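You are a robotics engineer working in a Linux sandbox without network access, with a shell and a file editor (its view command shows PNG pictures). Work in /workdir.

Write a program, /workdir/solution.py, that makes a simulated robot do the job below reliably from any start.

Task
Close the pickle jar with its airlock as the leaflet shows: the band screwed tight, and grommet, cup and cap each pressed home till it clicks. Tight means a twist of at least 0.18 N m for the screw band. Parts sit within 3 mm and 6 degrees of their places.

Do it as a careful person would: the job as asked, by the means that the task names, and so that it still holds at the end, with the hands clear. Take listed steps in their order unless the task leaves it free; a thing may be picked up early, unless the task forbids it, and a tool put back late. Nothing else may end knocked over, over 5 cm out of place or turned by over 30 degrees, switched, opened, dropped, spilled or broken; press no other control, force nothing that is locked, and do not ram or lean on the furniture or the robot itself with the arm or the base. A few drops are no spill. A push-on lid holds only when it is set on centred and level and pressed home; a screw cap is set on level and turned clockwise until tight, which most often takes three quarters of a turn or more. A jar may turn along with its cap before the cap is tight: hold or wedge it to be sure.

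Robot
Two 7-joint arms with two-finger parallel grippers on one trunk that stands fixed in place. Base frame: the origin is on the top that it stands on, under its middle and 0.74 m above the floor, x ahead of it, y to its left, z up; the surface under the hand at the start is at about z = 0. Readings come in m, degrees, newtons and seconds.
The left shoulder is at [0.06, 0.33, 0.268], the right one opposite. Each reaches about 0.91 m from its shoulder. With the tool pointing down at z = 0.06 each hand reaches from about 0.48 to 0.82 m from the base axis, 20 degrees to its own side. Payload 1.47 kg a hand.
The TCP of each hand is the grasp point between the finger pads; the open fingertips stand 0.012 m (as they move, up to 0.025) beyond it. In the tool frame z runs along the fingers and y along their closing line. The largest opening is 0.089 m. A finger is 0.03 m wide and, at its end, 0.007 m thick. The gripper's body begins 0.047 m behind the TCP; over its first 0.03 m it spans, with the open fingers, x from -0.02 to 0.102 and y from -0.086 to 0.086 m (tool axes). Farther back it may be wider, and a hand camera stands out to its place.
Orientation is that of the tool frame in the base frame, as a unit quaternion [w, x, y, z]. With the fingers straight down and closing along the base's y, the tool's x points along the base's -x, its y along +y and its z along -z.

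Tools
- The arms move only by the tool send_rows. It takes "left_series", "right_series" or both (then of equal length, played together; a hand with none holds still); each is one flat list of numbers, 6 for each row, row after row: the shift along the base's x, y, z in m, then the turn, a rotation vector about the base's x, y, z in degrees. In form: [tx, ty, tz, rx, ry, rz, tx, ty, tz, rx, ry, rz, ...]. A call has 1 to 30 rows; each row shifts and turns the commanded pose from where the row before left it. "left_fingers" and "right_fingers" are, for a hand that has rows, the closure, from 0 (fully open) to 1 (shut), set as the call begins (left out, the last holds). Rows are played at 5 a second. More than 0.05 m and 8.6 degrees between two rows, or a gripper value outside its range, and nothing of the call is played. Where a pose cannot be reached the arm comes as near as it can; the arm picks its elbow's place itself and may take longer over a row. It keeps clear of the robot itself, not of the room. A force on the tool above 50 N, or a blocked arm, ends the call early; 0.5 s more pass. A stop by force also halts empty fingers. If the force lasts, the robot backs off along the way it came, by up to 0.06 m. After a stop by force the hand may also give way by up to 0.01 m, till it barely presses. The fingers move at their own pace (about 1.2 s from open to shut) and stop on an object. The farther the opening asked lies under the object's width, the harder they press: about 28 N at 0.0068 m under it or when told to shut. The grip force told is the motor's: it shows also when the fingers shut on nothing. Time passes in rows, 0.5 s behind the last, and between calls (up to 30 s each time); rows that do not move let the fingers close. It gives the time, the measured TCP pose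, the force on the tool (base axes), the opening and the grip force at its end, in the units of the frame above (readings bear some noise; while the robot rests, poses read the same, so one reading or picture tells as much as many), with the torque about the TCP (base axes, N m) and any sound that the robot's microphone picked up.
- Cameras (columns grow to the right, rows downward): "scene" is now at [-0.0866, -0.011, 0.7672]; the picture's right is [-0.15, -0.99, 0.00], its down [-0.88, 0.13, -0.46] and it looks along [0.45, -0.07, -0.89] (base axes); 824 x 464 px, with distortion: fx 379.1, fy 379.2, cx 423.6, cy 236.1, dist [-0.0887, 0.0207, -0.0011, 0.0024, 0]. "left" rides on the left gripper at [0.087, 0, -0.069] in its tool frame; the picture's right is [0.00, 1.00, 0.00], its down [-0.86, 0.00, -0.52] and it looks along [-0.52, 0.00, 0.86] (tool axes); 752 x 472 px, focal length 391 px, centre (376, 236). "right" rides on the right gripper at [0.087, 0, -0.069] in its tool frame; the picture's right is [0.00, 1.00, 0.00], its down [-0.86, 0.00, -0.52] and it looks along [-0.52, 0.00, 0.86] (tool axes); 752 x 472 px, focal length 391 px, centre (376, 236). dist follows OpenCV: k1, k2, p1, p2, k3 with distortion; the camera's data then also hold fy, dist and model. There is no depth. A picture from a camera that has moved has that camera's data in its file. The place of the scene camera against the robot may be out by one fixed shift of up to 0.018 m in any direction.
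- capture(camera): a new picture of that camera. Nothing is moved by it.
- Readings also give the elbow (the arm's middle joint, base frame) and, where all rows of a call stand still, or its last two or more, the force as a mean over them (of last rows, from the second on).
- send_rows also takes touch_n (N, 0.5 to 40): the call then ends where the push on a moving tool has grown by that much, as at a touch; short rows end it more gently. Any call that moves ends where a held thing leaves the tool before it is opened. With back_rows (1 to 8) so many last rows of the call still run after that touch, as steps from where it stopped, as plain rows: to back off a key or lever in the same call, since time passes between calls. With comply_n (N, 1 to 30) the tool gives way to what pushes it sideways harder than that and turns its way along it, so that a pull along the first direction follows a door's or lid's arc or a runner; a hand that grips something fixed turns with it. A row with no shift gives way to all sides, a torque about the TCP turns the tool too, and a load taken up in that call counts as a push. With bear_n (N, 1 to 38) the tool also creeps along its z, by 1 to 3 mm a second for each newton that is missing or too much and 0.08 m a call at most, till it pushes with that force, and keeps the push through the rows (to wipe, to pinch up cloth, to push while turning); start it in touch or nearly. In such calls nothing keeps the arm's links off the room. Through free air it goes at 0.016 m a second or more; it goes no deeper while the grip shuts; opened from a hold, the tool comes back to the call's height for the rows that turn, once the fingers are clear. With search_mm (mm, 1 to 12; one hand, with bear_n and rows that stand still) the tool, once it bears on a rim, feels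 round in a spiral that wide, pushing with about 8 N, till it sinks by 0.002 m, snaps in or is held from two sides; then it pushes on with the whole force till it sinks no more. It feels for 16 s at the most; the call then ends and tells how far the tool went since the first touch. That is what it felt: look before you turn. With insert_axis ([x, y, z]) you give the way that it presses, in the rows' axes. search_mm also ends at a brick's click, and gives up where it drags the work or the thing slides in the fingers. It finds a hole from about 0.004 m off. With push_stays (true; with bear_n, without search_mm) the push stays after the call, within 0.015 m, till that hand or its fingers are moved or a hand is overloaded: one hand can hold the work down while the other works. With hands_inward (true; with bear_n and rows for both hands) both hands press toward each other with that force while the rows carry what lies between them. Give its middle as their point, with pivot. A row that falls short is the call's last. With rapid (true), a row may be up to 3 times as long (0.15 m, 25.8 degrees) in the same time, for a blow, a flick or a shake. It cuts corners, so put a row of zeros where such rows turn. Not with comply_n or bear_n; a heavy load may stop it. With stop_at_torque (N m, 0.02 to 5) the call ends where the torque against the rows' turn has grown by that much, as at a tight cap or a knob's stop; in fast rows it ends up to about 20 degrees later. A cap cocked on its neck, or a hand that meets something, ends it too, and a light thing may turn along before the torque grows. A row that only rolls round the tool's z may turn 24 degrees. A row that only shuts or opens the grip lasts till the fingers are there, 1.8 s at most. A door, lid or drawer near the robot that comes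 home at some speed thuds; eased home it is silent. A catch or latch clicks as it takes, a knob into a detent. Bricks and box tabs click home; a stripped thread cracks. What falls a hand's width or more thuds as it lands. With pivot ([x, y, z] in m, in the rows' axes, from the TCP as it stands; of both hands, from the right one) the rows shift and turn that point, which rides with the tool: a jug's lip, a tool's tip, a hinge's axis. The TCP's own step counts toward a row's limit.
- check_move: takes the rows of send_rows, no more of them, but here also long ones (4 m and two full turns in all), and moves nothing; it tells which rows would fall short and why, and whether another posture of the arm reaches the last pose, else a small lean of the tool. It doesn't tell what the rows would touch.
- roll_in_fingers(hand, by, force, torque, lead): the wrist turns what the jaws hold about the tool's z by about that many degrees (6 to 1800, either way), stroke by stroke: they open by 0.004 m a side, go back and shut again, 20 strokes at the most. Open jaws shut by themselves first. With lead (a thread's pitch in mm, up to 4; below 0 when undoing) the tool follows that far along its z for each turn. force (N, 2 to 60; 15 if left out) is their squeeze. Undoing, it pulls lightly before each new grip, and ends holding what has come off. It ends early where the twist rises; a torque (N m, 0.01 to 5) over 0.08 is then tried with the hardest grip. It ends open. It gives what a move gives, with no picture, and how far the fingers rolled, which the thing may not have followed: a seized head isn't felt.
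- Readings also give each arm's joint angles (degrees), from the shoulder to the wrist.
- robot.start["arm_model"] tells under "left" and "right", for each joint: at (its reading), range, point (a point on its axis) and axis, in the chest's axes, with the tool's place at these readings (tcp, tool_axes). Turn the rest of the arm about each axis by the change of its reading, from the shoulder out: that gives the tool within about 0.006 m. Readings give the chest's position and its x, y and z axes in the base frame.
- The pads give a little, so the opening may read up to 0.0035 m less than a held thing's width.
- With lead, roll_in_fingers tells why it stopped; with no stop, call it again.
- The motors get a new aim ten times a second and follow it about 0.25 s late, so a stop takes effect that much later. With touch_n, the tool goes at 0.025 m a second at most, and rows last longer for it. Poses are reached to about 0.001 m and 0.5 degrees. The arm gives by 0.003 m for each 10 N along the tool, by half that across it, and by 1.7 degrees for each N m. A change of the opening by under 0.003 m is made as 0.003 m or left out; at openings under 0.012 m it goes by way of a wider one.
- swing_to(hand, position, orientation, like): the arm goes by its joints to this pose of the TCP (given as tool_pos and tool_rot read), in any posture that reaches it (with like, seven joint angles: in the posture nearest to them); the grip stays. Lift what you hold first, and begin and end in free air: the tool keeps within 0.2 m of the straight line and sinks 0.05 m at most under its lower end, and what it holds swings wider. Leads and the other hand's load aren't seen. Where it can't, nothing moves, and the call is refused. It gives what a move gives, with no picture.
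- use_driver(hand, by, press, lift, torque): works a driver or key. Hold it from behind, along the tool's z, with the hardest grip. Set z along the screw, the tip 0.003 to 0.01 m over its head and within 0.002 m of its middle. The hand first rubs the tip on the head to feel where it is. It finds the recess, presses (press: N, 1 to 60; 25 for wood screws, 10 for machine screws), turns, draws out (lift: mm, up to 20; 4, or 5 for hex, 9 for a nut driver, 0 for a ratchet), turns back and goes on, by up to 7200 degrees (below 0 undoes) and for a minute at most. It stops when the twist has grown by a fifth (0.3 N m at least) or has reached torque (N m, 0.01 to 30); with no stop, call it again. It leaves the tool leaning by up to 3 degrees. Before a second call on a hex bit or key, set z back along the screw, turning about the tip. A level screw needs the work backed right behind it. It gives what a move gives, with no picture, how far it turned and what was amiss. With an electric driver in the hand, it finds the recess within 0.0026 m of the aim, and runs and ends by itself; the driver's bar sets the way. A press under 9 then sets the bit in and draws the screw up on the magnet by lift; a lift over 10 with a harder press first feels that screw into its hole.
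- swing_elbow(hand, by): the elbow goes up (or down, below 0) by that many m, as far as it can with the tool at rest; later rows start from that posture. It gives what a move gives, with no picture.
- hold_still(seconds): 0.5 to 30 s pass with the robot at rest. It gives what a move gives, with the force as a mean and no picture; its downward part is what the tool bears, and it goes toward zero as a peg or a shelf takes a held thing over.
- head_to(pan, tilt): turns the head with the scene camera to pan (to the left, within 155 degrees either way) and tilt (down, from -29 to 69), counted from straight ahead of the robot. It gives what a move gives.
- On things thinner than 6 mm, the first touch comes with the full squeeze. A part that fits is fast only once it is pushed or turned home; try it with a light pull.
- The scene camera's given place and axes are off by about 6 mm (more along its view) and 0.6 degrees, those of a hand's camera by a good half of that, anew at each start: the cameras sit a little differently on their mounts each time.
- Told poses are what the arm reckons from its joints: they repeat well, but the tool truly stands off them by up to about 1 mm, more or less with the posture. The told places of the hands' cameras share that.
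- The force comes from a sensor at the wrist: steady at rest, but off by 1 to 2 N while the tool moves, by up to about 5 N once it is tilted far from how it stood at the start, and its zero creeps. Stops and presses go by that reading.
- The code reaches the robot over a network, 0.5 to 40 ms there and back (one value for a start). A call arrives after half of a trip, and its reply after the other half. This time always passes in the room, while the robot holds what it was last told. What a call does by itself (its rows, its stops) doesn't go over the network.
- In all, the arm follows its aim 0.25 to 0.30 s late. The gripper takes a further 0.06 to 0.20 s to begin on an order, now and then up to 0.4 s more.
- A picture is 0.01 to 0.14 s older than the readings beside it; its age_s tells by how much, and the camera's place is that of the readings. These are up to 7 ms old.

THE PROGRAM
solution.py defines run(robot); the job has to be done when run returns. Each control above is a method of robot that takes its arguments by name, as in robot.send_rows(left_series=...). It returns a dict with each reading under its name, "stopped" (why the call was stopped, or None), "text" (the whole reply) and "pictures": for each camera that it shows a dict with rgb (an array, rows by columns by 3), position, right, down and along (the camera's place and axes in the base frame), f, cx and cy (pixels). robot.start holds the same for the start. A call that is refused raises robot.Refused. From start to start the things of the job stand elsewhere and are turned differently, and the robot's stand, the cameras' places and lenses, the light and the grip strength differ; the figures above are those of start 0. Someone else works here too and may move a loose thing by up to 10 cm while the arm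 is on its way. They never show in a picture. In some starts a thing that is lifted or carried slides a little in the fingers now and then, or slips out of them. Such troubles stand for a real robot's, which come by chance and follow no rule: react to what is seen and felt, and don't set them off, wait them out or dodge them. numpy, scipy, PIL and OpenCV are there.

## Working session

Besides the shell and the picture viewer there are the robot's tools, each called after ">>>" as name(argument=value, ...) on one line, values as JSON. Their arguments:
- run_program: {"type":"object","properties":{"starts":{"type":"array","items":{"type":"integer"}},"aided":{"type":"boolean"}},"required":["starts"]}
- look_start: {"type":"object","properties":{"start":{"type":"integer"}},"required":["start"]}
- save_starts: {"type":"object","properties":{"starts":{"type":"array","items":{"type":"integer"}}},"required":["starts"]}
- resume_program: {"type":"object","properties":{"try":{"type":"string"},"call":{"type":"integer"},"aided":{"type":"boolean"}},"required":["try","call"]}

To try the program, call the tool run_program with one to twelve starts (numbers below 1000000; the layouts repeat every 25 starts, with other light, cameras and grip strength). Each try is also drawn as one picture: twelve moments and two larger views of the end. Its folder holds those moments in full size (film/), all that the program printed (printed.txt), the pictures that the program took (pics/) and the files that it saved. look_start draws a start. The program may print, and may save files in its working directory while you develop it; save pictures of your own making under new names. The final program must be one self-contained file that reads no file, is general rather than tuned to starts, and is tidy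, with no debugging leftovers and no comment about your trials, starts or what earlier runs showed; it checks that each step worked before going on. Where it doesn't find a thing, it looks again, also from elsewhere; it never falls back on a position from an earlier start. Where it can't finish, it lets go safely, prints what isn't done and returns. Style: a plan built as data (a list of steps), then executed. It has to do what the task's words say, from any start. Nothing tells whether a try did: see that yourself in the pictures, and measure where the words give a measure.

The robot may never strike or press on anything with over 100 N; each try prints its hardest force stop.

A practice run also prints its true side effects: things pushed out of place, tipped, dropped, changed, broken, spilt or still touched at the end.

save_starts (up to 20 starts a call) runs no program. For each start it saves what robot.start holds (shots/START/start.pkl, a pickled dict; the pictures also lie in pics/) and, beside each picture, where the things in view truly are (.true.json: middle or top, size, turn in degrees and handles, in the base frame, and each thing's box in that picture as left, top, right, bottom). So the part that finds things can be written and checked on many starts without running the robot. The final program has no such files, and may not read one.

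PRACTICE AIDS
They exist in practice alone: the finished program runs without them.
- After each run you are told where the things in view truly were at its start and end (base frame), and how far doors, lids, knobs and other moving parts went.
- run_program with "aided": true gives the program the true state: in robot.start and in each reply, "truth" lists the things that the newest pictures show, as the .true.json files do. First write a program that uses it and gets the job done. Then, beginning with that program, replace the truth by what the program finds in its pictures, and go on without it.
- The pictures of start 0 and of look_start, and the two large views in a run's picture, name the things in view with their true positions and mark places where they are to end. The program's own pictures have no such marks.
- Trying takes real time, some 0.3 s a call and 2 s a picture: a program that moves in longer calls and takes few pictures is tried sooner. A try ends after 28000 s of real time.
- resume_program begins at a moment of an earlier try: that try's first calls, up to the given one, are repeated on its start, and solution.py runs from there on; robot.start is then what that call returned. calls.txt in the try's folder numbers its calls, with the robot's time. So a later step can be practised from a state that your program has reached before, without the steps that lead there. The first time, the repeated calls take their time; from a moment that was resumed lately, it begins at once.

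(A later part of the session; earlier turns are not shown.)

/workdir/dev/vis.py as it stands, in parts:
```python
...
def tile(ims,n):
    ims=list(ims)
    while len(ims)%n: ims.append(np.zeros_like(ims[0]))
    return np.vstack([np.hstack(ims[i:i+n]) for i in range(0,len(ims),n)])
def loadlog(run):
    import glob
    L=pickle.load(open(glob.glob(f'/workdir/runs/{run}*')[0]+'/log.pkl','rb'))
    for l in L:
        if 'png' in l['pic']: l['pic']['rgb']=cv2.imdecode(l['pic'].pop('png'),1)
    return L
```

View /workdir/tmp/a.png

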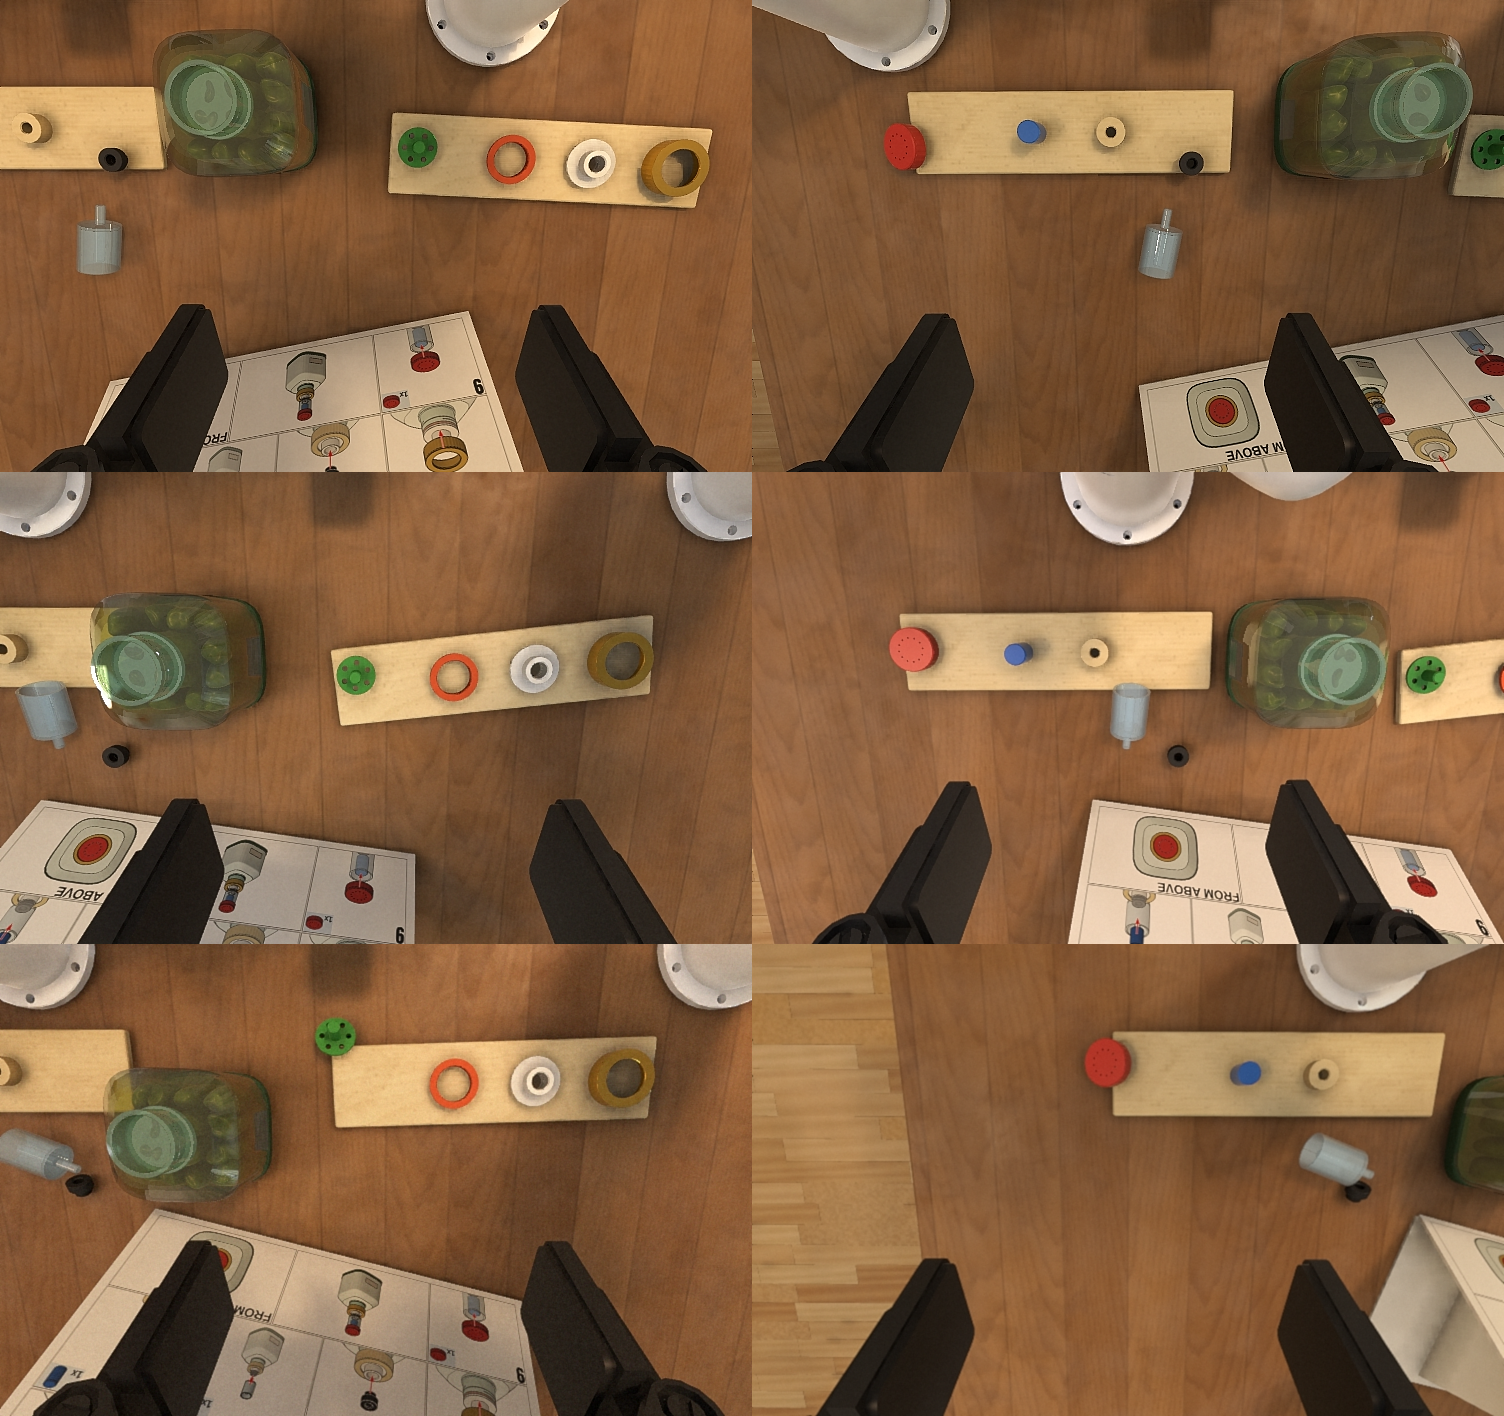

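```bash
cd /workdir; ls; ls src dev runs; wc -l src/* dev/*.py; cat src/a_geom.py
```

```text
dev
pics
runs
shots
solution.py
src
start0
tab.py
tmp
dev:
__pycache__
ba.py
common.py
ex.py
kin.py
kin2.py
layouts.py
load.py
sheet.py
t_sph.py
tags.py
vis.py

runs:
002_start1
004_start0
005_start0
006_start0
007_start0
008_start0
009_start0
010_start0
011_start0
012_start0
013_start0
014_start0
015_start0
016_start0
017_start0
018_start0
019_start0
020_start0
021_start0
022_start0
023_start0
024_start0
025_start26
025_start29
025_start34
025_start36
025_start39
025_start43

src:
a_geom.py
c_space.py
d_rig.py
  187 src/a_geom.py
  150 src/c_space.py
   89 src/d_rig.py
   54 dev/ba.py
  107 dev/common.py
   70 dev/ex.py
   41 dev/kin.py
   38 dev/kin2.py
    7 dev/layouts.py
    6 dev/load.py
   12 dev/sheet.py
   28 dev/t_sph.py
   10 dev/tags.py
   14 dev/vis.py
  813 total
"""Close the pickle jar with its airlock: find each part with the cameras, fit it and check it."""
from dataclasses import dataclass, field, replace

import cv2
import numpy as np
from scipy.spatial.transform import Rotation

# ----------------------------------------------------------------------------------------------
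# Geometry and kinematics
# ----------------------------------------------------------------------------------------------
MM = 0.001
EX, EY, UP = np.eye(3)
HANDS = ("left", "right")
OTHER = {"left": "right", "right": "left"}
TOOL_DOWN = np.diag([-1.0, 1.0, -1.0])
OPEN = 0.0889

SHOULDER = {"left": np.array([0.06, 0.33, 0.268]), "right": np.array([0.06, -0.33, 0.268])}
JOINT_SIGN = {"left": np.array([-1.0, 1, -1, 1, -1, 1, -1]), "right": np.ones(7)}
JOINT_LOW = np.radians([-175, -116, -175, -3, -175, -95, -175])
JOINT_HIGH = np.radians([175, 118, 175, 181, 175, 178, 175])
UPPER_ARM = np.array([0.0525, 0, 0.293])
FOREARM = np.array([-0.0775, 0, 0.3425])
WRIST = np.array([-0.076, 0, 0.097])
FLANGE_TO_TCP = 0.1498
FLANGE_TO_TOOL = np.diag([-1.0, -1.0, 1.0])


def unit(v):
    v = np.asarray(v, float)
    return v / (np.linalg.norm(v, axis=-1, keepdims=True) + 1e-12)


def norm(v):
    return np.linalg.norm(v, axis=-1)


def turn(axis, degrees):
    return Rotation.from_rotvec(unit(axis) * np.radians(degrees)).as_matrix()


def from_rotvec(v):
    return Rotation.from_rotvec(v).as_matrix()


def to_rotvec(R):
    return Rotation.from_matrix(R).as_rotvec()


def angle_between(a, b):
    return np.degrees(np.arctan2(norm(np.cross(a, b)), np.dot(a, b)))


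def align(a, b):
    """The smallest rotation that takes direction a to direction b."""
    axis = np.cross(a, b)
    return turn(axis if norm(axis) > 1e-9 else across(a)[0], angle_between(a, b))


def across(axis):
    """Two unit vectors at right angles to an axis and to each other."""
    u = unit(np.cross(axis, EX if abs(axis[0]) < 0.8 else EY))
    return u, np.cross(axis, u)


def heading(degrees):
    return np.array([np.cos(np.radians(degrees)), np.sin(np.radians(degrees)), 0.0])


@dataclass
class Pose:
    p: np.ndarray
    R: np.ndarray

    def to_world(self, points):
        return points @ self.R.T + self.p

    def to_local(self, points):
        return (points - self.p) @ self.R

    def shifted(self, by):
        return Pose(self.p + by, self.R)

    def toward(self, other, share):
        return Pose(self.p + share * (other.p - self.p), from_rotvec(share * to_rotvec(other.R @ self.R.T)) @ self.R)


def planar_turns(angles, i, j):
    R = np.zeros(np.shape(angles) + (3, 3))
    R[..., 3 - i - j, 3 - i - j] = 1
    R[..., i, i] = R[..., j, j] = np.cos(angles)
    R[..., j, i] = np.sin(angles)
    R[..., i, j] = -R[..., j, i]
    return R


def about_z(angles):
    return planar_turns(angles, 0, 1)


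def about_y(angles):
    return planar_turns(angles, 2, 0)


def link_frames(hand, q):
    """Origins and axes of the seven links, the last being the tool, for one or many postures."""
    q = np.asarray(q) * JOINT_SIGN[hand]
    R = [about_z(q[..., 0])]
    for k in range(1, 7):
        R.append(R[-1] @ (about_y if k % 2 else about_z)(q[..., k]))
    R[6] = R[6] @ FLANGE_TO_TOOL
    shoulder = SHOULDER[hand] + 0 * R[0][..., 0]
    elbow = shoulder + R[2] @ UPPER_ARM
    wrist = elbow + R[3] @ FOREARM
    tcp = wrist + R[5] @ WRIST + R[6][..., 2] * FLANGE_TO_TCP
    return [shoulder, shoulder, elbow, elbow, wrist, wrist, tcp], R


def tool_pose(hand, q):
    origins, axes = link_frames(hand, q)
    return Pose(origins[6], axes[6])


def postures_for(hand, pose, samples=240):
    """Elbow-up postures that reach a pose, in closed form for each angle of the last joint."""
    q7 = np.linspace(JOINT_LOW[6], JOINT_HIGH[6], samples)
    R6 = pose.R @ FLANGE_TO_TOOL @ about_z(-q7)
    wrist = pose.p - pose.R[:, 2] * FLANGE_TO_TCP - R6 @ WRIST - SHOULDER[hand]
    a, b = norm(UPPER_ARM), norm(FOREARM)
    bend = (norm(wrist) ** 2 - a * a - b * b) / (2 * a * b)
    near = np.abs(bend) < 1
    q7, R6, u = q7[near], R6[near], unit(wrist[near])
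    q4 = np.arccos(bend[near]) + np.arctan2(*UPPER_ARM[::2]) - np.arctan2(*FOREARM[::2])
    R4 = about_y(q4)
    v = unit(UPPER_ARM + R4 @ FOREARM)
    vx = np.cross(EY, v)
    lean = (R6[:, :, 1] * u).sum(1)
    side = R6[:, :, 1] - lean[:, None] * u
    cos = -(R4[:, :, 2] * v).sum(1) * lean / ((R4[:, :, 2] * vx).sum(1) * norm(side) + 1e-12)
    sin, side = np.sqrt(np.clip(1 - cos ** 2, 0, 1)), unit(side)
    found = []
    for swivel in (1, -1):
        ux = cos[:, None] * side + swivel * sin[:, None] * np.cross(u, side)
        R3 = np.stack([ux, np.cross(u, ux), u], 2) @ np.stack([vx, EY + 0 * v, v], 1)
        M = np.swapaxes(R3 @ R4, 1, 2) @ R6
        q5, q6 = np.arctan2(-M[:, 0, 1], M[:, 1, 1]), np.arctan2(-M[:, 2, 0], M[:, 2, 2])
        s = np.where(R3[:, 2, 0] < 0, 1.0, -1.0)
        q1, q3 = np.arctan2(s * R3[:, 1, 2], s * R3[:, 0, 2]), np.arctan2(s * R3[:, 2, 1], -s * R3[:, 2, 0])
        q2 = s * np.arccos(np.clip(R3[:, 2, 2], -1, 1))
        found.append(np.stack([q1, q2, q3, q4, q5, q6, q7], 1)[np.abs(cos) <= 1])
    Q = np.vstack(found) * JOINT_SIGN[hand]
    return Q[within_limits(Q)]


def within_limits(q, margin=np.radians(2.0)):
    return ((q > JOINT_LOW + margin) & (q < JOINT_HIGH - margin)).all(-1)


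def jacobian(hand, q):
    origins, R = link_frames(hand, q)
    axes = np.stack([R[j][..., 1 if j % 2 else 2] for j in range(7)], -2) * JOINT_SIGN[hand][:, None]
    levers = origins[6][..., None, :] - np.stack(origins, -2)
    return np.swapaxes(np.concatenate([np.cross(axes, levers), 0.3 * axes], -1), -1, -2), Pose(origins[6], R[6])


def follow_line(hand, q, goal):
    """Postures along a straight move, with the least joint motion as the arm makes it; None if it fails."""
    J, start = jacobian(hand, q)
    steps = int(max(norm(goal.p - start.p) / 0.012, norm(to_rotvec(goal.R @ start.R.T)) / 0.1)) + 1
    path, now = [np.array(q)], start
    for k in range(1, steps + 1):
        aim = start.toward(goal, k / steps)
        for _ in range(5):
            error = np.r_[aim.p - now.p, 0.3 * to_rotvec(aim.R @ now.R.T)]
            if norm(error) < 0.0005:
                break
            q = q + J.T @ np.linalg.solve(J @ J.T + 1e-5 * np.eye(6), error)
            J, now = jacobian(hand, q)
        if norm(error) > 0.001 or not within_limits(q, np.radians(1.0)) or np.abs(q - path[-1]).max() > 0.3:
            return None
        path.append(q)


def fingertip(width):
    """How far the fingertips stand beyond the TCP at an opening."""
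    return np.sqrt(0.055 ** 2 - (width / 2 - 0.009) ** 2) - 0.03004
```

```bash
cd /workdir; cat src/c_space.py src/d_rig.py
```

```text
# ----------------------------------------------------------------------------------------------
# Room to move: the robot as balls, the things as distance fields
# ----------------------------------------------------------------------------------------------
ARM_BALLS = np.array([  # link, centre in the link's axes (right arm), radius
    (0, 0, 0, -.23, .05), (0, 0, 0, -.17, .048), (0, 0, 0, -.11, .048), (0, 0, 0, -.05, .052), (0, 0, 0, 0, .056),
    (1, 0, .07, 0, .052), (1, 0, .115, 0, .05), (1, 0, .11, .06, .05), (1, 0, .09, .12, .05), (1, 0, .02, .14, .05),
    (1, 0, 0, .19, .048), (2, -.0525, 0, -.05, .048), (2, -.02, 0, -.01, .052), (2, 0, -.02, 0, .052),
    (3, 0, -.10, 0, .048), (3, -.04, -.10, .06, .048), (3, -.0775, -.07, .11, .046), (3, -.0775, 0, .13, .046),
    (3, -.0775, 0, .18, .044), (4, 0, 0, -.13, .042), (4, 0, .04, -.09, .04), (4, 0, .07, -.05, .04),
    (4, 0, .07, 0, .04), (5, 0, 0, 0, .046), (5, -.04, 0, .01, .046), (5, -.076, 0, 0, .046),
    (5, -.076, 0, .04, .042), (5, -.076, 0, .075, .042)])
BODY_BALLS = np.array(  # the gripper's body and camera: centre in the tool's axes, radius
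    [(0, y, z, r) for y in (-.028, 0, .028) for z, r in ((-.07, .026), (-.095, .03), (-.125, .034))]
    + [(x, y, -.055, .009) for x in (-.014, .014) for y in (-.044, -.022, 0, .022, .044)]
    + [(-.044, 0, -.095, .022), (-.044, 0, -.115, .022), (-.05, 0, -.17, .018), (.094, 0, -.08, .025),
       (.07, 0, -.1, .012), (.05, 0, -.113, .012)])
ROUGH_HAND = np.array([(0, -.06, -.06, .025), (0, .06, -.06, .025), (0, 0, -.09, .052), (0, -.035, 0, .02),
                       (0, .035, 0, .02), (.094, 0, -.08, .025)])
MAST_BALLS = np.array([(0, 0, z, .028) for z in np.arange(.12, .76, .04)] + [(.01, 0, .05, .07), (-.05, 0, .8, .07)])


def finger_balls(width):
    """The fingers and their knuckles at an opening, in the tool's axes."""
    tip, y = fingertip(width), width / 2
    half = [(x, y + .0035, tip - z, .0035) for x in (-.012, -.006, 0, .006, .012) for z in (.0035, .009, .016, .024, .034)]
    half += [(x, y + .009, tip - z, .0045) for x in (-.0065, 0, .0065) for z in (.0128, .022, .032)]
    half += [(x, y + .011, tip - .046, .009) for x in (-.008, .008)]
    corner = np.array([y + .036 + .1 * (OPEN - width), -.069 + .3 * (OPEN - width)])
    half += [(0, *((1 - s) * np.array([y + .013, tip - .046]) + s * corner), .01) for s in (.35, .7, 1)]
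    half = np.array(half)
    return np.vstack([half, half * [1, -1, 1, 1]])


def hand_balls(width):
    return np.vstack([finger_balls(width), BODY_BALLS])


def arm_balls(hand, Q):
    origins, axes = link_frames(hand, Q)
    local = ARM_BALLS[:, 1:4] * [1, JOINT_SIGN[hand][0], 1]
    centres = [origins[int(k)] + axes[int(k)] @ c for k, c in zip(ARM_BALLS[:, 0], local)]
    return np.stack(centres, -2), origins[6], axes[6]


def box_distance(points, half, rounding=0.0):
    d = np.abs(points) - (np.asarray(half) - rounding)
    return norm(np.maximum(d, 0)) + np.minimum(d.max(-1), 0) - rounding


def ball_gap(a, a_radii, b, b_radii):
    return (norm(a[..., :, None, :] - b[..., None, :, :]) - a_radii[:, None] - b_radii).min((-1, -2))


class Space:
    """What one arm has to keep clear of. Each obstacle is a function from points to distances."""

    def __init__(self, hand, obstacles, other_posture):
        self.hand, self.obstacles = hand, obstacles
        centres, p, R = arm_balls(OTHER[hand], other_posture)
        gripper = np.array([(0, y, z, .06) for y in (-.04, .04) for z in (-.02, -.09)] + [(.09, 0, -.08, .035)])
        self.foreign = np.vstack([np.c_[centres, ARM_BALLS[:, 4] + .015], MAST_BALLS,
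                                  np.c_[gripper[:, :3] @ R.T + p, gripper[:, 3]]])

    def gap(self, points, radii):
        distance = points[..., 2]
        for obstacle in self.obstacles:
            distance = np.minimum(distance, obstacle(points))
        return (distance - radii).min(-1)

    def tool_gap(self, pose, balls):
        return self.gap(pose.to_world(balls[:, :3]), balls[:, 3])

    def arm_gap(self, Q):
        """Clearance of the arm's links from the room, and of arm and gripper from the robot itself."""
        centres, p, R = arm_balls(self.hand, Q)
        link, radii = ARM_BALLS[:, 0], ARM_BALLS[:, 4]
        gripper = ROUGH_HAND[:, :3] @ np.swapaxes(R, -1, -2) + p[..., None, :]

        def links(first, last):
            chosen = (link >= first) & (link <= last)
            return centres[..., chosen, :], radii[chosen]

        hand, foreign = (gripper, ROUGH_HAND[:, 3]), (self.foreign[:, :3], self.foreign[:, 3])
        return np.minimum.reduce([
            self.gap(*links(2, 5)) - 0.015,
            ball_gap(*links(4, 5), *links(0, 1)) - 0.008,
            ball_gap(*hand, *links(0, 1)) - 0.008,
            ball_gap(*hand, *links(3, 4)) - 0.008,
            ball_gap(*links(1, 5), *foreign) - 0.01,
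            ball_gap(*hand, *foreign) - 0.01])

    def path_gaps(self, Q, balls):
        """Clearance of the arm, clearance of the hand, and the TCP's place at each posture."""
        origins, axes = link_frames(self.hand, Q)
        points = balls[:, :3] @ np.swapaxes(axes[6], -1, -2) + origins[6][:, None]
        return self.arm_gap(Q), self.gap(points, balls[:, 3]), origins[6]

    def postures(self, pose, near, count=3):
        """A few clear and comfortable postures for a pose, with their costs, the best first."""
        Q = postures_for(self.hand, pose)
        if not len(Q):
            return []
        room = np.minimum(Q - JOINT_LOW, JOINT_HIGH - Q)
        cost = (12 * np.maximum(0, 0.25 - room) ** 2).sum(1) + 0.4 * Q[:, 2] ** 2 + 0.15 * Q[:, 4] ** 2
        agility = np.linalg.svd(jacobian(self.hand, Q)[0], compute_uv=False)[:, -1]
        cost += 0.06 * np.abs(Q - near).sum(1) + 40 * np.maximum(0, 0.075 - agility)
        order = np.argsort(cost)[:60:2]
        Q, gap = Q[order], self.arm_gap(Q[order])
        cost = cost[order] + 30 * np.maximum(0, 0.02 - gap)
        chosen = []
        for k in np.argsort(cost):
            if gap[k] > 0 and len(chosen) < count and all(np.abs(Q[k] - q).max() > 0.2 for _, q in chosen):
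                chosen.append((cost[k], Q[k]))
        return chosen

    def route(self, a, b, balls, rng, margin=0.025):
        """Postures to swing through from a to b: directly, by raised postures, or by a random detour."""
        end_arm, end_tool, end_place = self.path_gaps(np.array([a, b]), balls)

        def clear(x, y):
            steps = int(np.abs((y - x) * [1, 1, 1, 1, .6, .6, .3]).max() / 0.03) + 2
            arm, tool, place = self.path_gaps(x + (y - x) * np.linspace(0, 1, steps)[:, None], balls)
            leeway = 0.15 * norm(place[:, None] - end_place)
            return ((arm > np.minimum(0, (end_arm + leeway).min(1)) - 0.003).all()
                    and (tool > np.minimum(margin, (end_tool + leeway).min(1)) - 0.003).all())

        def raised(q):
            pose = tool_pose(self.hand, q)
            outward = unit((pose.p - SHOULDER[self.hand]) * [1, 1, 0])
            options = [q]
            for up, out in ((.08, 0), (.08, .06), (.18, 0), (.18, .08), (.12, -.08), (.24, -.1)):
                path = follow_line(self.hand, q, pose.shifted(up * UP + out * outward))
                if path is not None and clear(q, path[-1]):
                    options.append(path[-1])
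            return options

        if clear(a, b):
            return [b]
        starts, ends = raised(a), raised(b)
        for i, j in sorted(np.ndindex(len(starts), len(ends)), key=sum)[1:]:
            if clear(starts[i], ends[j]):
                return [starts[i]] * (i > 0) + [ends[j]] * (j > 0) + [b]
        for _ in range(150):
            x, y = starts[rng.integers(len(starts))], ends[rng.integers(len(ends))]
            via = x + (y - x) * rng.uniform(0.2, 0.8) + rng.normal(0, 0.4, 7)
            if within_limits(via) and self.arm_gap(via) > 0 and clear(x, via) and clear(via, y):
                return [x] * (x is not a) + [via] + [y] * (y is not b) + [b]
        return None


# ----------------------------------------------------------------------------------------------
# The robot's controls
# ----------------------------------------------------------------------------------------------
class Setback(Exception):
    """A step did not go as planned; it may be tried anew."""


def as_list(values):
    return [float(v) for v in np.ravel(values)]


class Rig:
    """Calls the robot and keeps its latest readings."""

    def __init__(self, robot):
        self.robot = robot
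        self.state = dict(robot.start)
        self.reply = robot.start

    def call(self, control, **arguments):
        self.reply = getattr(self.robot, control)(**arguments)
        self.state.update(self.reply)
        return self.reply

    def pose(self, hand):
        w, x, y, z = self.state[hand + "_tool_rot"]
        return Pose(np.array(self.state[hand + "_tool_pos"]), Rotation.from_quat([x, y, z, w]).as_matrix())

    def posture(self, hand):
        return np.radians(self.state[hand + "_joint angles"])

    def width(self, hand):
        return self.state[hand + "_width"]

    def force(self, hand):
        return np.array(self.state[hand + "_force"])

    def squeeze(self, hand):
        return self.state[hand + "_gripper_force"]

    def rows(self, hand, rows, width=None, **options):
        if width is not None:
            options[hand + "_fingers"] = float(np.clip(1 - width / OPEN, 0, 1))
        return self.call("send_rows", **{hand + "_series": as_list(rows)}, **options)

    def rows_to(self, hand, goal, step):
        now = self.pose(hand)
        shift, spin = goal.p - now.p, np.degrees(to_rotvec(goal.R @ now.R.T))
        count = min(int(max(norm(shift) / step, norm(spin) / 7)) + 1, 30)
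        return np.tile(np.r_[shift, spin] / count, (count, 1))

    def line(self, hand, goal, step=0.025, **options):
        return self.rows(hand, self.rows_to(hand, goal, step), **options)

    def can_reach(self, hand, goal):
        reply = self.robot.check_move(**{hand + "_series": as_list(self.rows_to(hand, goal, 0.02))})
        return "fall short" not in reply["text"]

    def fingers(self, hand, width):
        return self.rows(hand, np.zeros(6), width)

    def swing(self, hand, q):
        pose = tool_pose(hand, q)
        x, y, z, w = Rotation.from_matrix(pose.R).as_quat()
        try:
            reply = self.call("swing_to", hand=hand, position=as_list(pose.p), orientation=as_list([w, x, y, z]),
                              like=as_list(np.degrees(q)))
        except self.robot.Refused:
            return False
        return reply["stopped"] is None

    def swing_in_parts(self, hand, goal, splits=3):
        """Swings to a posture; a way that is refused as a whole is tried in halves."""
        if self.swing(hand, goal):
            return True
        half = (self.posture(hand) + goal) / 2
        return splits > 0 and self.swing_in_parts(hand, half, splits - 1) and self.swing_in_parts(hand, goal, splits - 1)

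    def swing_through(self, hand, route):
        """Follows a route in pieces short enough for the arm to keep to it."""
        for goal in route:
            start = self.posture(hand)
            pieces = int(np.abs(goal - start)[:6].max() / 0.9) + 1
            for k in range(1, pieces + 1):
                if not self.swing_in_parts(hand, start + (goal - start) * k / pieces):
                    return False
        return True
```

```bash
cd /workdir; cat dev/load.py dev/common.py dev/vis.py dev/layouts.py dev/tags.py solution.py
```

```text
import glob
def load(*extra):
    ns={'__name__':'__main__'}
    for f in sorted(glob.glob('/workdir/src/*.py')):
        exec(compile(open(f).read(),f,'exec'),ns)
    return ns
import sys,pickle,time
sys.path.insert(0,'/workdir/dev')
from load import load
globals().update({k:v for k,v in load().items() if not k.startswith('__')})
PARKQ=np.radians([-90,0,0,95,0,85,0])
CAMP=np.array([.087,0,-.069]);CAMA=np.array([-.518,0,.855])
def brief(rig,h):
    L=rig.state
    ex=' | '.join(l for l in rig.reply['text'].split('\n') if not l.startswith(('time_s','left_','right_','chest','head pan','left joints allow','right joints allow')))
    return f"t={L['time_s']} p={L[h+'_tool_pos']} F={L[h+'_force']} M={L[h+'_moment']} w={L[h+'_width']} g={L[h+'_gripper_force']} {ex}"
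def truth_obstacles(truth,skip=()):
    obs=[]
    for t in truth:
        if t['name'] in skip: continue
        c=np.array(t['centre']);R=turn(UP,t['yaw']);half=np.array(t['size'])/2
        if t['tilt']>5: half=np.array([half.max(),half.max(),(t['foot_top_z'][1]-t['foot_top_z'][0])/2])
        if 'leaflet' in t['name']:
            def f(P,c=c,R=R,half=half):
                L=(P-c)@R
                return np.maximum(box_distance(L,half),-(L[...,1]+half[1])*.9+(L[...,2]+half[2])*.35)
            obs.append(f)
        elif t['name']=='airlock board':
            obs.append(lambda P,c=c*[1,1,0],R=R:box_distance((P-c)@R,[.16,.04,.01]))
            k=c*[1,1,0]+R[:,0]*.045*np.sign(R[1,0])
            obs.append(lambda P,k=k:box_distance(P-k,[.013,.013,.024]))
        else: obs.append(lambda P,c=c,R=R,half=half:box_distance((P-c)@R,half))
    return obs
class Dev:
    def __init__(s,robot):
        s.rig=Rig(robot);s.log=[];s.rng=np.random.default_rng(0);s.truth={};s.frozen=set()
        s.note(robot.start)
    def note(s,r):
        for t in r.get('truth') or []:
            if t['name'] not in s.frozen: s.truth[t['name']]=t
    def space(s,h,skip=()): return Space(h,truth_obstacles(s.truth.values(),skip),s.rig.posture(OTHER[h]))
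    def goq(s,h,q):
        r=s.space(h).route(s.rig.posture(h),q,hand_balls(s.rig.width(h)),s.rng)
        return r is not None and s.rig.swing_through(h,r)
    def go(s,h,pose,margin=.008,maxcost=3):
        sp=s.space(h)
        if sp.tool_gap(pose,hand_balls(s.rig.width(h)))<margin: return False
        for c,q in sp.postures(pose,s.rig.posture(h)):
            if c<maxcost and s.goq(h,q): return True
        return False
    def cap(s,h,tag=''):
        r=s.rig.robot.capture(camera=h);s.note(r)
        pic=dict(r['pictures'][h]);pic['png']=cv2.imencode('.png',pic.pop('rgb'))[1]
        s.log.append(dict(tag=tag,hand=h,pic=pic,read={k:v for k,v in s.rig.state.items() if k not in('pictures','text','truth','arm_model')},truth=r.get('truth')))
    def save(s): pickle.dump(s.log,open('log.pkl','wb'))
def view(target,az,off,dist):
    R=turn(UP,az)@turn(EY,31-off)@TOOL_DOWN
    return Pose(np.array(target)-R@CAMA*dist-R@CAMP,R)
def down(az): return turn(UP,az)@TOOL_DOWN
def plan_line(d,h,a,b,skip=(),width=None,margin=.001):
    """postures at a from which the line to b works"""
    sp=d.space(h,skip);out=[]
    balls=hand_balls(width if width is not None else d.rig.width(h))
    g=min(sp.tool_gap(a.toward(b,s),balls) for s in (0,.5,.8,1))
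    if g<margin: return []
    for c,q in sp.postures(a,d.rig.posture(h)):
        P=follow_line(h,q,b)
        if P is not None and sp.arm_gap(P).min()>0: out.append((c+30*max(0,.01-g),q))
    return out
def best_line(d,hands,pairs,skip=(),width=None,margin=.001):
    o=[(c,h,q,a,b) for h in hands for a,b in pairs for c,q in plan_line(d,h,a,b,skip,width,margin)]
    return sorted(o,key=lambda x:x[0])
def dpick(d,name,tipz,wopen,wgrip,hands=HANDS,azs=range(0,360,15),centre=None,wthing=None):
    rig=d.rig;t=d.truth[name];c=np.array(t['centre'] if centre is None else centre,float)
    p=np.r_[c[:2],tipz+fingertip(wthing or wgrip)]
    pairs=[(Pose(p+[0,0,.05],down(az)),Pose(p,down(az))) for az in azs]
    for cost,h,q,a,b in best_line(d,hands,pairs,[name],wopen):
        rig.fingers(h,wopen)
        if not d.goq(h,q): continue
        rig.line(h,a);d.cap(h,name+'|hover')
        rig.line(h,b,.008);print(name,'down',brief(rig,h),(rig.pose(h).p-b.p)*1000)
        d.cap(h,name+'|open')
        d.frozen.add(name);d.truth.pop(name)
        rig.fingers(h,wgrip);print(name,'grip',brief(rig,h))
        rig.line(h,a);d.cap(h,name+'|held');print(name,'up',brief(rig,h))
        return h,q,a,b
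    raise RuntimeError('no pick '+name)
def tru(d,h,tag,*names):
    d.cap(h,tag);print('   truth',tag,[(t['name'],t['centre'],t['tilt'],t['yaw']) for t in d.log[-1]['truth'] if any(n in t['name'] for n in names)])
def over(d,h,xy,ztop,zlow,azs=range(0,360,30),R=None):
    pairs=[(Pose(np.r_[xy,ztop],r),Pose(np.r_[xy,zlow],r)) for r in ([down(az) for az in azs] if R is None else R)]
    for cost,h,q,a,b in best_line(d,[h],pairs,['pickle jar']):
        if d.goq(h,q):
            d.rig.line(h,a);return a,b
    raise RuntimeError('no way over')
def resume(robot,n=0):
    from layouts import truth
    d=Dev(robot);T=truth(n)
    for k,t in T.items(): d.truth.setdefault(k,t)
    return d
_sw=Rig.swing
def _swing(self,hand,q):
    pose = tool_pose(hand, q)
    x, y, z, w = Rotation.from_matrix(pose.R).as_quat()
    q0=self.posture(hand)
    try:
        reply = self.call("swing_to", hand=hand, position=as_list(pose.p), orientation=as_list([w, x, y, z]),like=as_list(np.degrees(q)))
    except self.robot.Refused as e:
        print('REFUSED',np.degrees(q0).round(),np.degrees(q).round(),pose.p.round(3),str(e)[:300]);return False
    if reply['stopped']: print('STOPPED',reply['stopped'])
    if np.abs(self.posture(hand)-q).max()>.2: print('OFF',np.degrees(q0).round(),np.degrees(q).round(),np.degrees(self.posture(hand)).round())
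    return reply["stopped"] is None
Rig.swing=_swing
import pickle,cv2,numpy as np
def proj(pic,P):
    d=np.atleast_2d(P)-pic['position'];z=d@pic['along']
    return np.c_[pic['cx']+pic['f']*(d@pic['right'])/z,pic['cy']+pic['f']*(d@pic['down'])/z]
def tile(ims,n):
    ims=list(ims)
    while len(ims)%n: ims.append(np.zeros_like(ims[0]))
    return np.vstack([np.hstack(ims[i:i+n]) for i in range(0,len(ims),n)])
def loadlog(run):
    import glob
    L=pickle.load(open(glob.glob(f'/workdir/runs/{run}*')[0]+'/log.pkl','rb'))
    for l in L:
        if 'png' in l['pic']: l['pic']['rgb']=cv2.imdecode(l['pic'].pop('png'),1)
    return L
import json,glob,numpy as np
def truth(n):
    T={}
    for f in sorted(glob.glob(f'/workdir/shots/{n}/pics/*.true.json')):
        j=json.load(open(f));j=j if isinstance(j,list) else j.get('things',j)
        for t in j: T[t['name']]=t
    return T
from vis import *
import sys
L=loadlog(sys.argv[1])
tags=sys.argv[2].split(',');cy,hw,hh,s,n=[float(x) for x in sys.argv[3:8]];cy,hw,hh,n=int(cy),int(hw),int(hh),int(n)
ims=[]
for l in L:
    if l['tag'] in tags or tags==['*']:
        im=l['pic']['rgb'][cy-hh:cy+hh,376-hw:376+hw,::-1]
        im=cv2.resize(im,None,fx=s,fy=s,interpolation=cv2.INTER_CUBIC);im=(255*(im/255.)**.75).astype(np.uint8);cv2.putText(im,l['tag'],(3,15),0,.5,(255,255,255));ims.append(im)
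cv2.imwrite('../tmp/a.png',tile(ims,n))
import sys
sys.path.insert(0,'/workdir/dev')
from common import *
NAMES=['pickle guard','rubber seal','airlock lid','screw band','rubber grommet','airlock cup','floating bell','vented cap','pickle jar']
def run(robot):
    d=Dev(robot);rig=d.rig
    true_space=d.space
    unknown=[lambda P:P[...,2]-.15,lambda P:box_distance(P-[.56,0,0],[.2,.5,.267])]
    d.space=lambda h,skip=():Space(h,unknown,rig.posture(OTHER[h]))
    try:
        print('park',d.goq('right',PARKQ))
        for h,ys in (('left',(0,.22,.45)),('right',(-.55,-.33,-.1))):
            for k,y in enumerate(ys):
                ok=d.go(h,view([.29,y,0],0,12,.42));d.cap(h,f'survey|{y}')
                if not ok: print('survey fail',h,y)
                if k==1:
                    rig.fingers(h,.05);d.cap(h,'fingers');rig.fingers(h,OPEN)
            if h=='left': d.goq(h,PARKQ)
        d.space=true_space
        for h in ('right','left'):
            for n in NAMES:
                if n not in d.truth: print('unseen',n);continue
                c=np.array(d.truth[n]['centre'])
                if n=='pickle jar': c=c+[0,0,.07]
                elif (n in NAMES[:4])!=(h=='left'): continue
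                sp=d.space(h);o=[]
                for az in range(0,360,30):
                    for off in (10,35):
                        V=view(c,az,off,.19)
                        if sp.tool_gap(V,hand_balls(OPEN))>.015: o+=[(cc,az,off,q) for cc,q in sp.postures(V,rig.posture(h),1)]
                o.sort(key=lambda x:x[0]);got=[]
                for cc,az,off,q in o:
                    if all(abs((az-g+180)%360-180)>=90 for g in got) and d.goq(h,q):
                        d.cap(h,f'{n}|{off}|{az}');got.append(az)
                        if len(got)==2: break
                if len(got)<2: print(n,got)
            if h=='right': d.goq(h,PARKQ)
    finally: d.save()
```

```bash
cd /workdir/dev; cat > q.py <<'E'
from vis import *
L=loadlog('025_start26')
print([l['tag'] for l in L])
print(L[0]['pic'].keys())
print(L[0]['truth'][0])
ims=[l['pic']['rgb'][...,::-1] for l in L if l['tag'].startswith('survey')]
cv2.imwrite('../tmp/a.png',tile(ims,2))
E
python3 q.py
```

```text
['survey|0', 'survey|0.22', 'fingers', 'survey|0.45', 'survey|-0.55', 'survey|-0.33', 'fingers', 'survey|-0.1', 'rubber grommet|10|0', 'rubber grommet|35|270', 'airlock cup|35|270', 'airlock cup|35|180', 'floating bell|10|90', 'floating bell|35|210', 'vented cap|10|30', 'vented cap|10|300', 'pickle jar|10|30', 'pickle jar|10|300', 'pickle guard|10|0', 'pickle guard|10|270', 'rubber seal|10|330', 'rubber seal|10|60', 'airlock lid|10|90', 'airlock lid|35|210', 'screw band|35|210', 'screw band|35|300', 'pickle jar|35|180', 'pickle jar|35|270']
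dict_keys(['position', 'right', 'down', 'along', 'f', 'cx', 'cy', 'age_s', 'rgb'])
{'name': 'pickle jar', 'centre': [0.169, 0.104, 0.07], 'size': [0.113, 0.113, 0.14], 'yaw': 92.0, 'tilt': 0, 'foot_top_z': [0.0, 0.14]}
```

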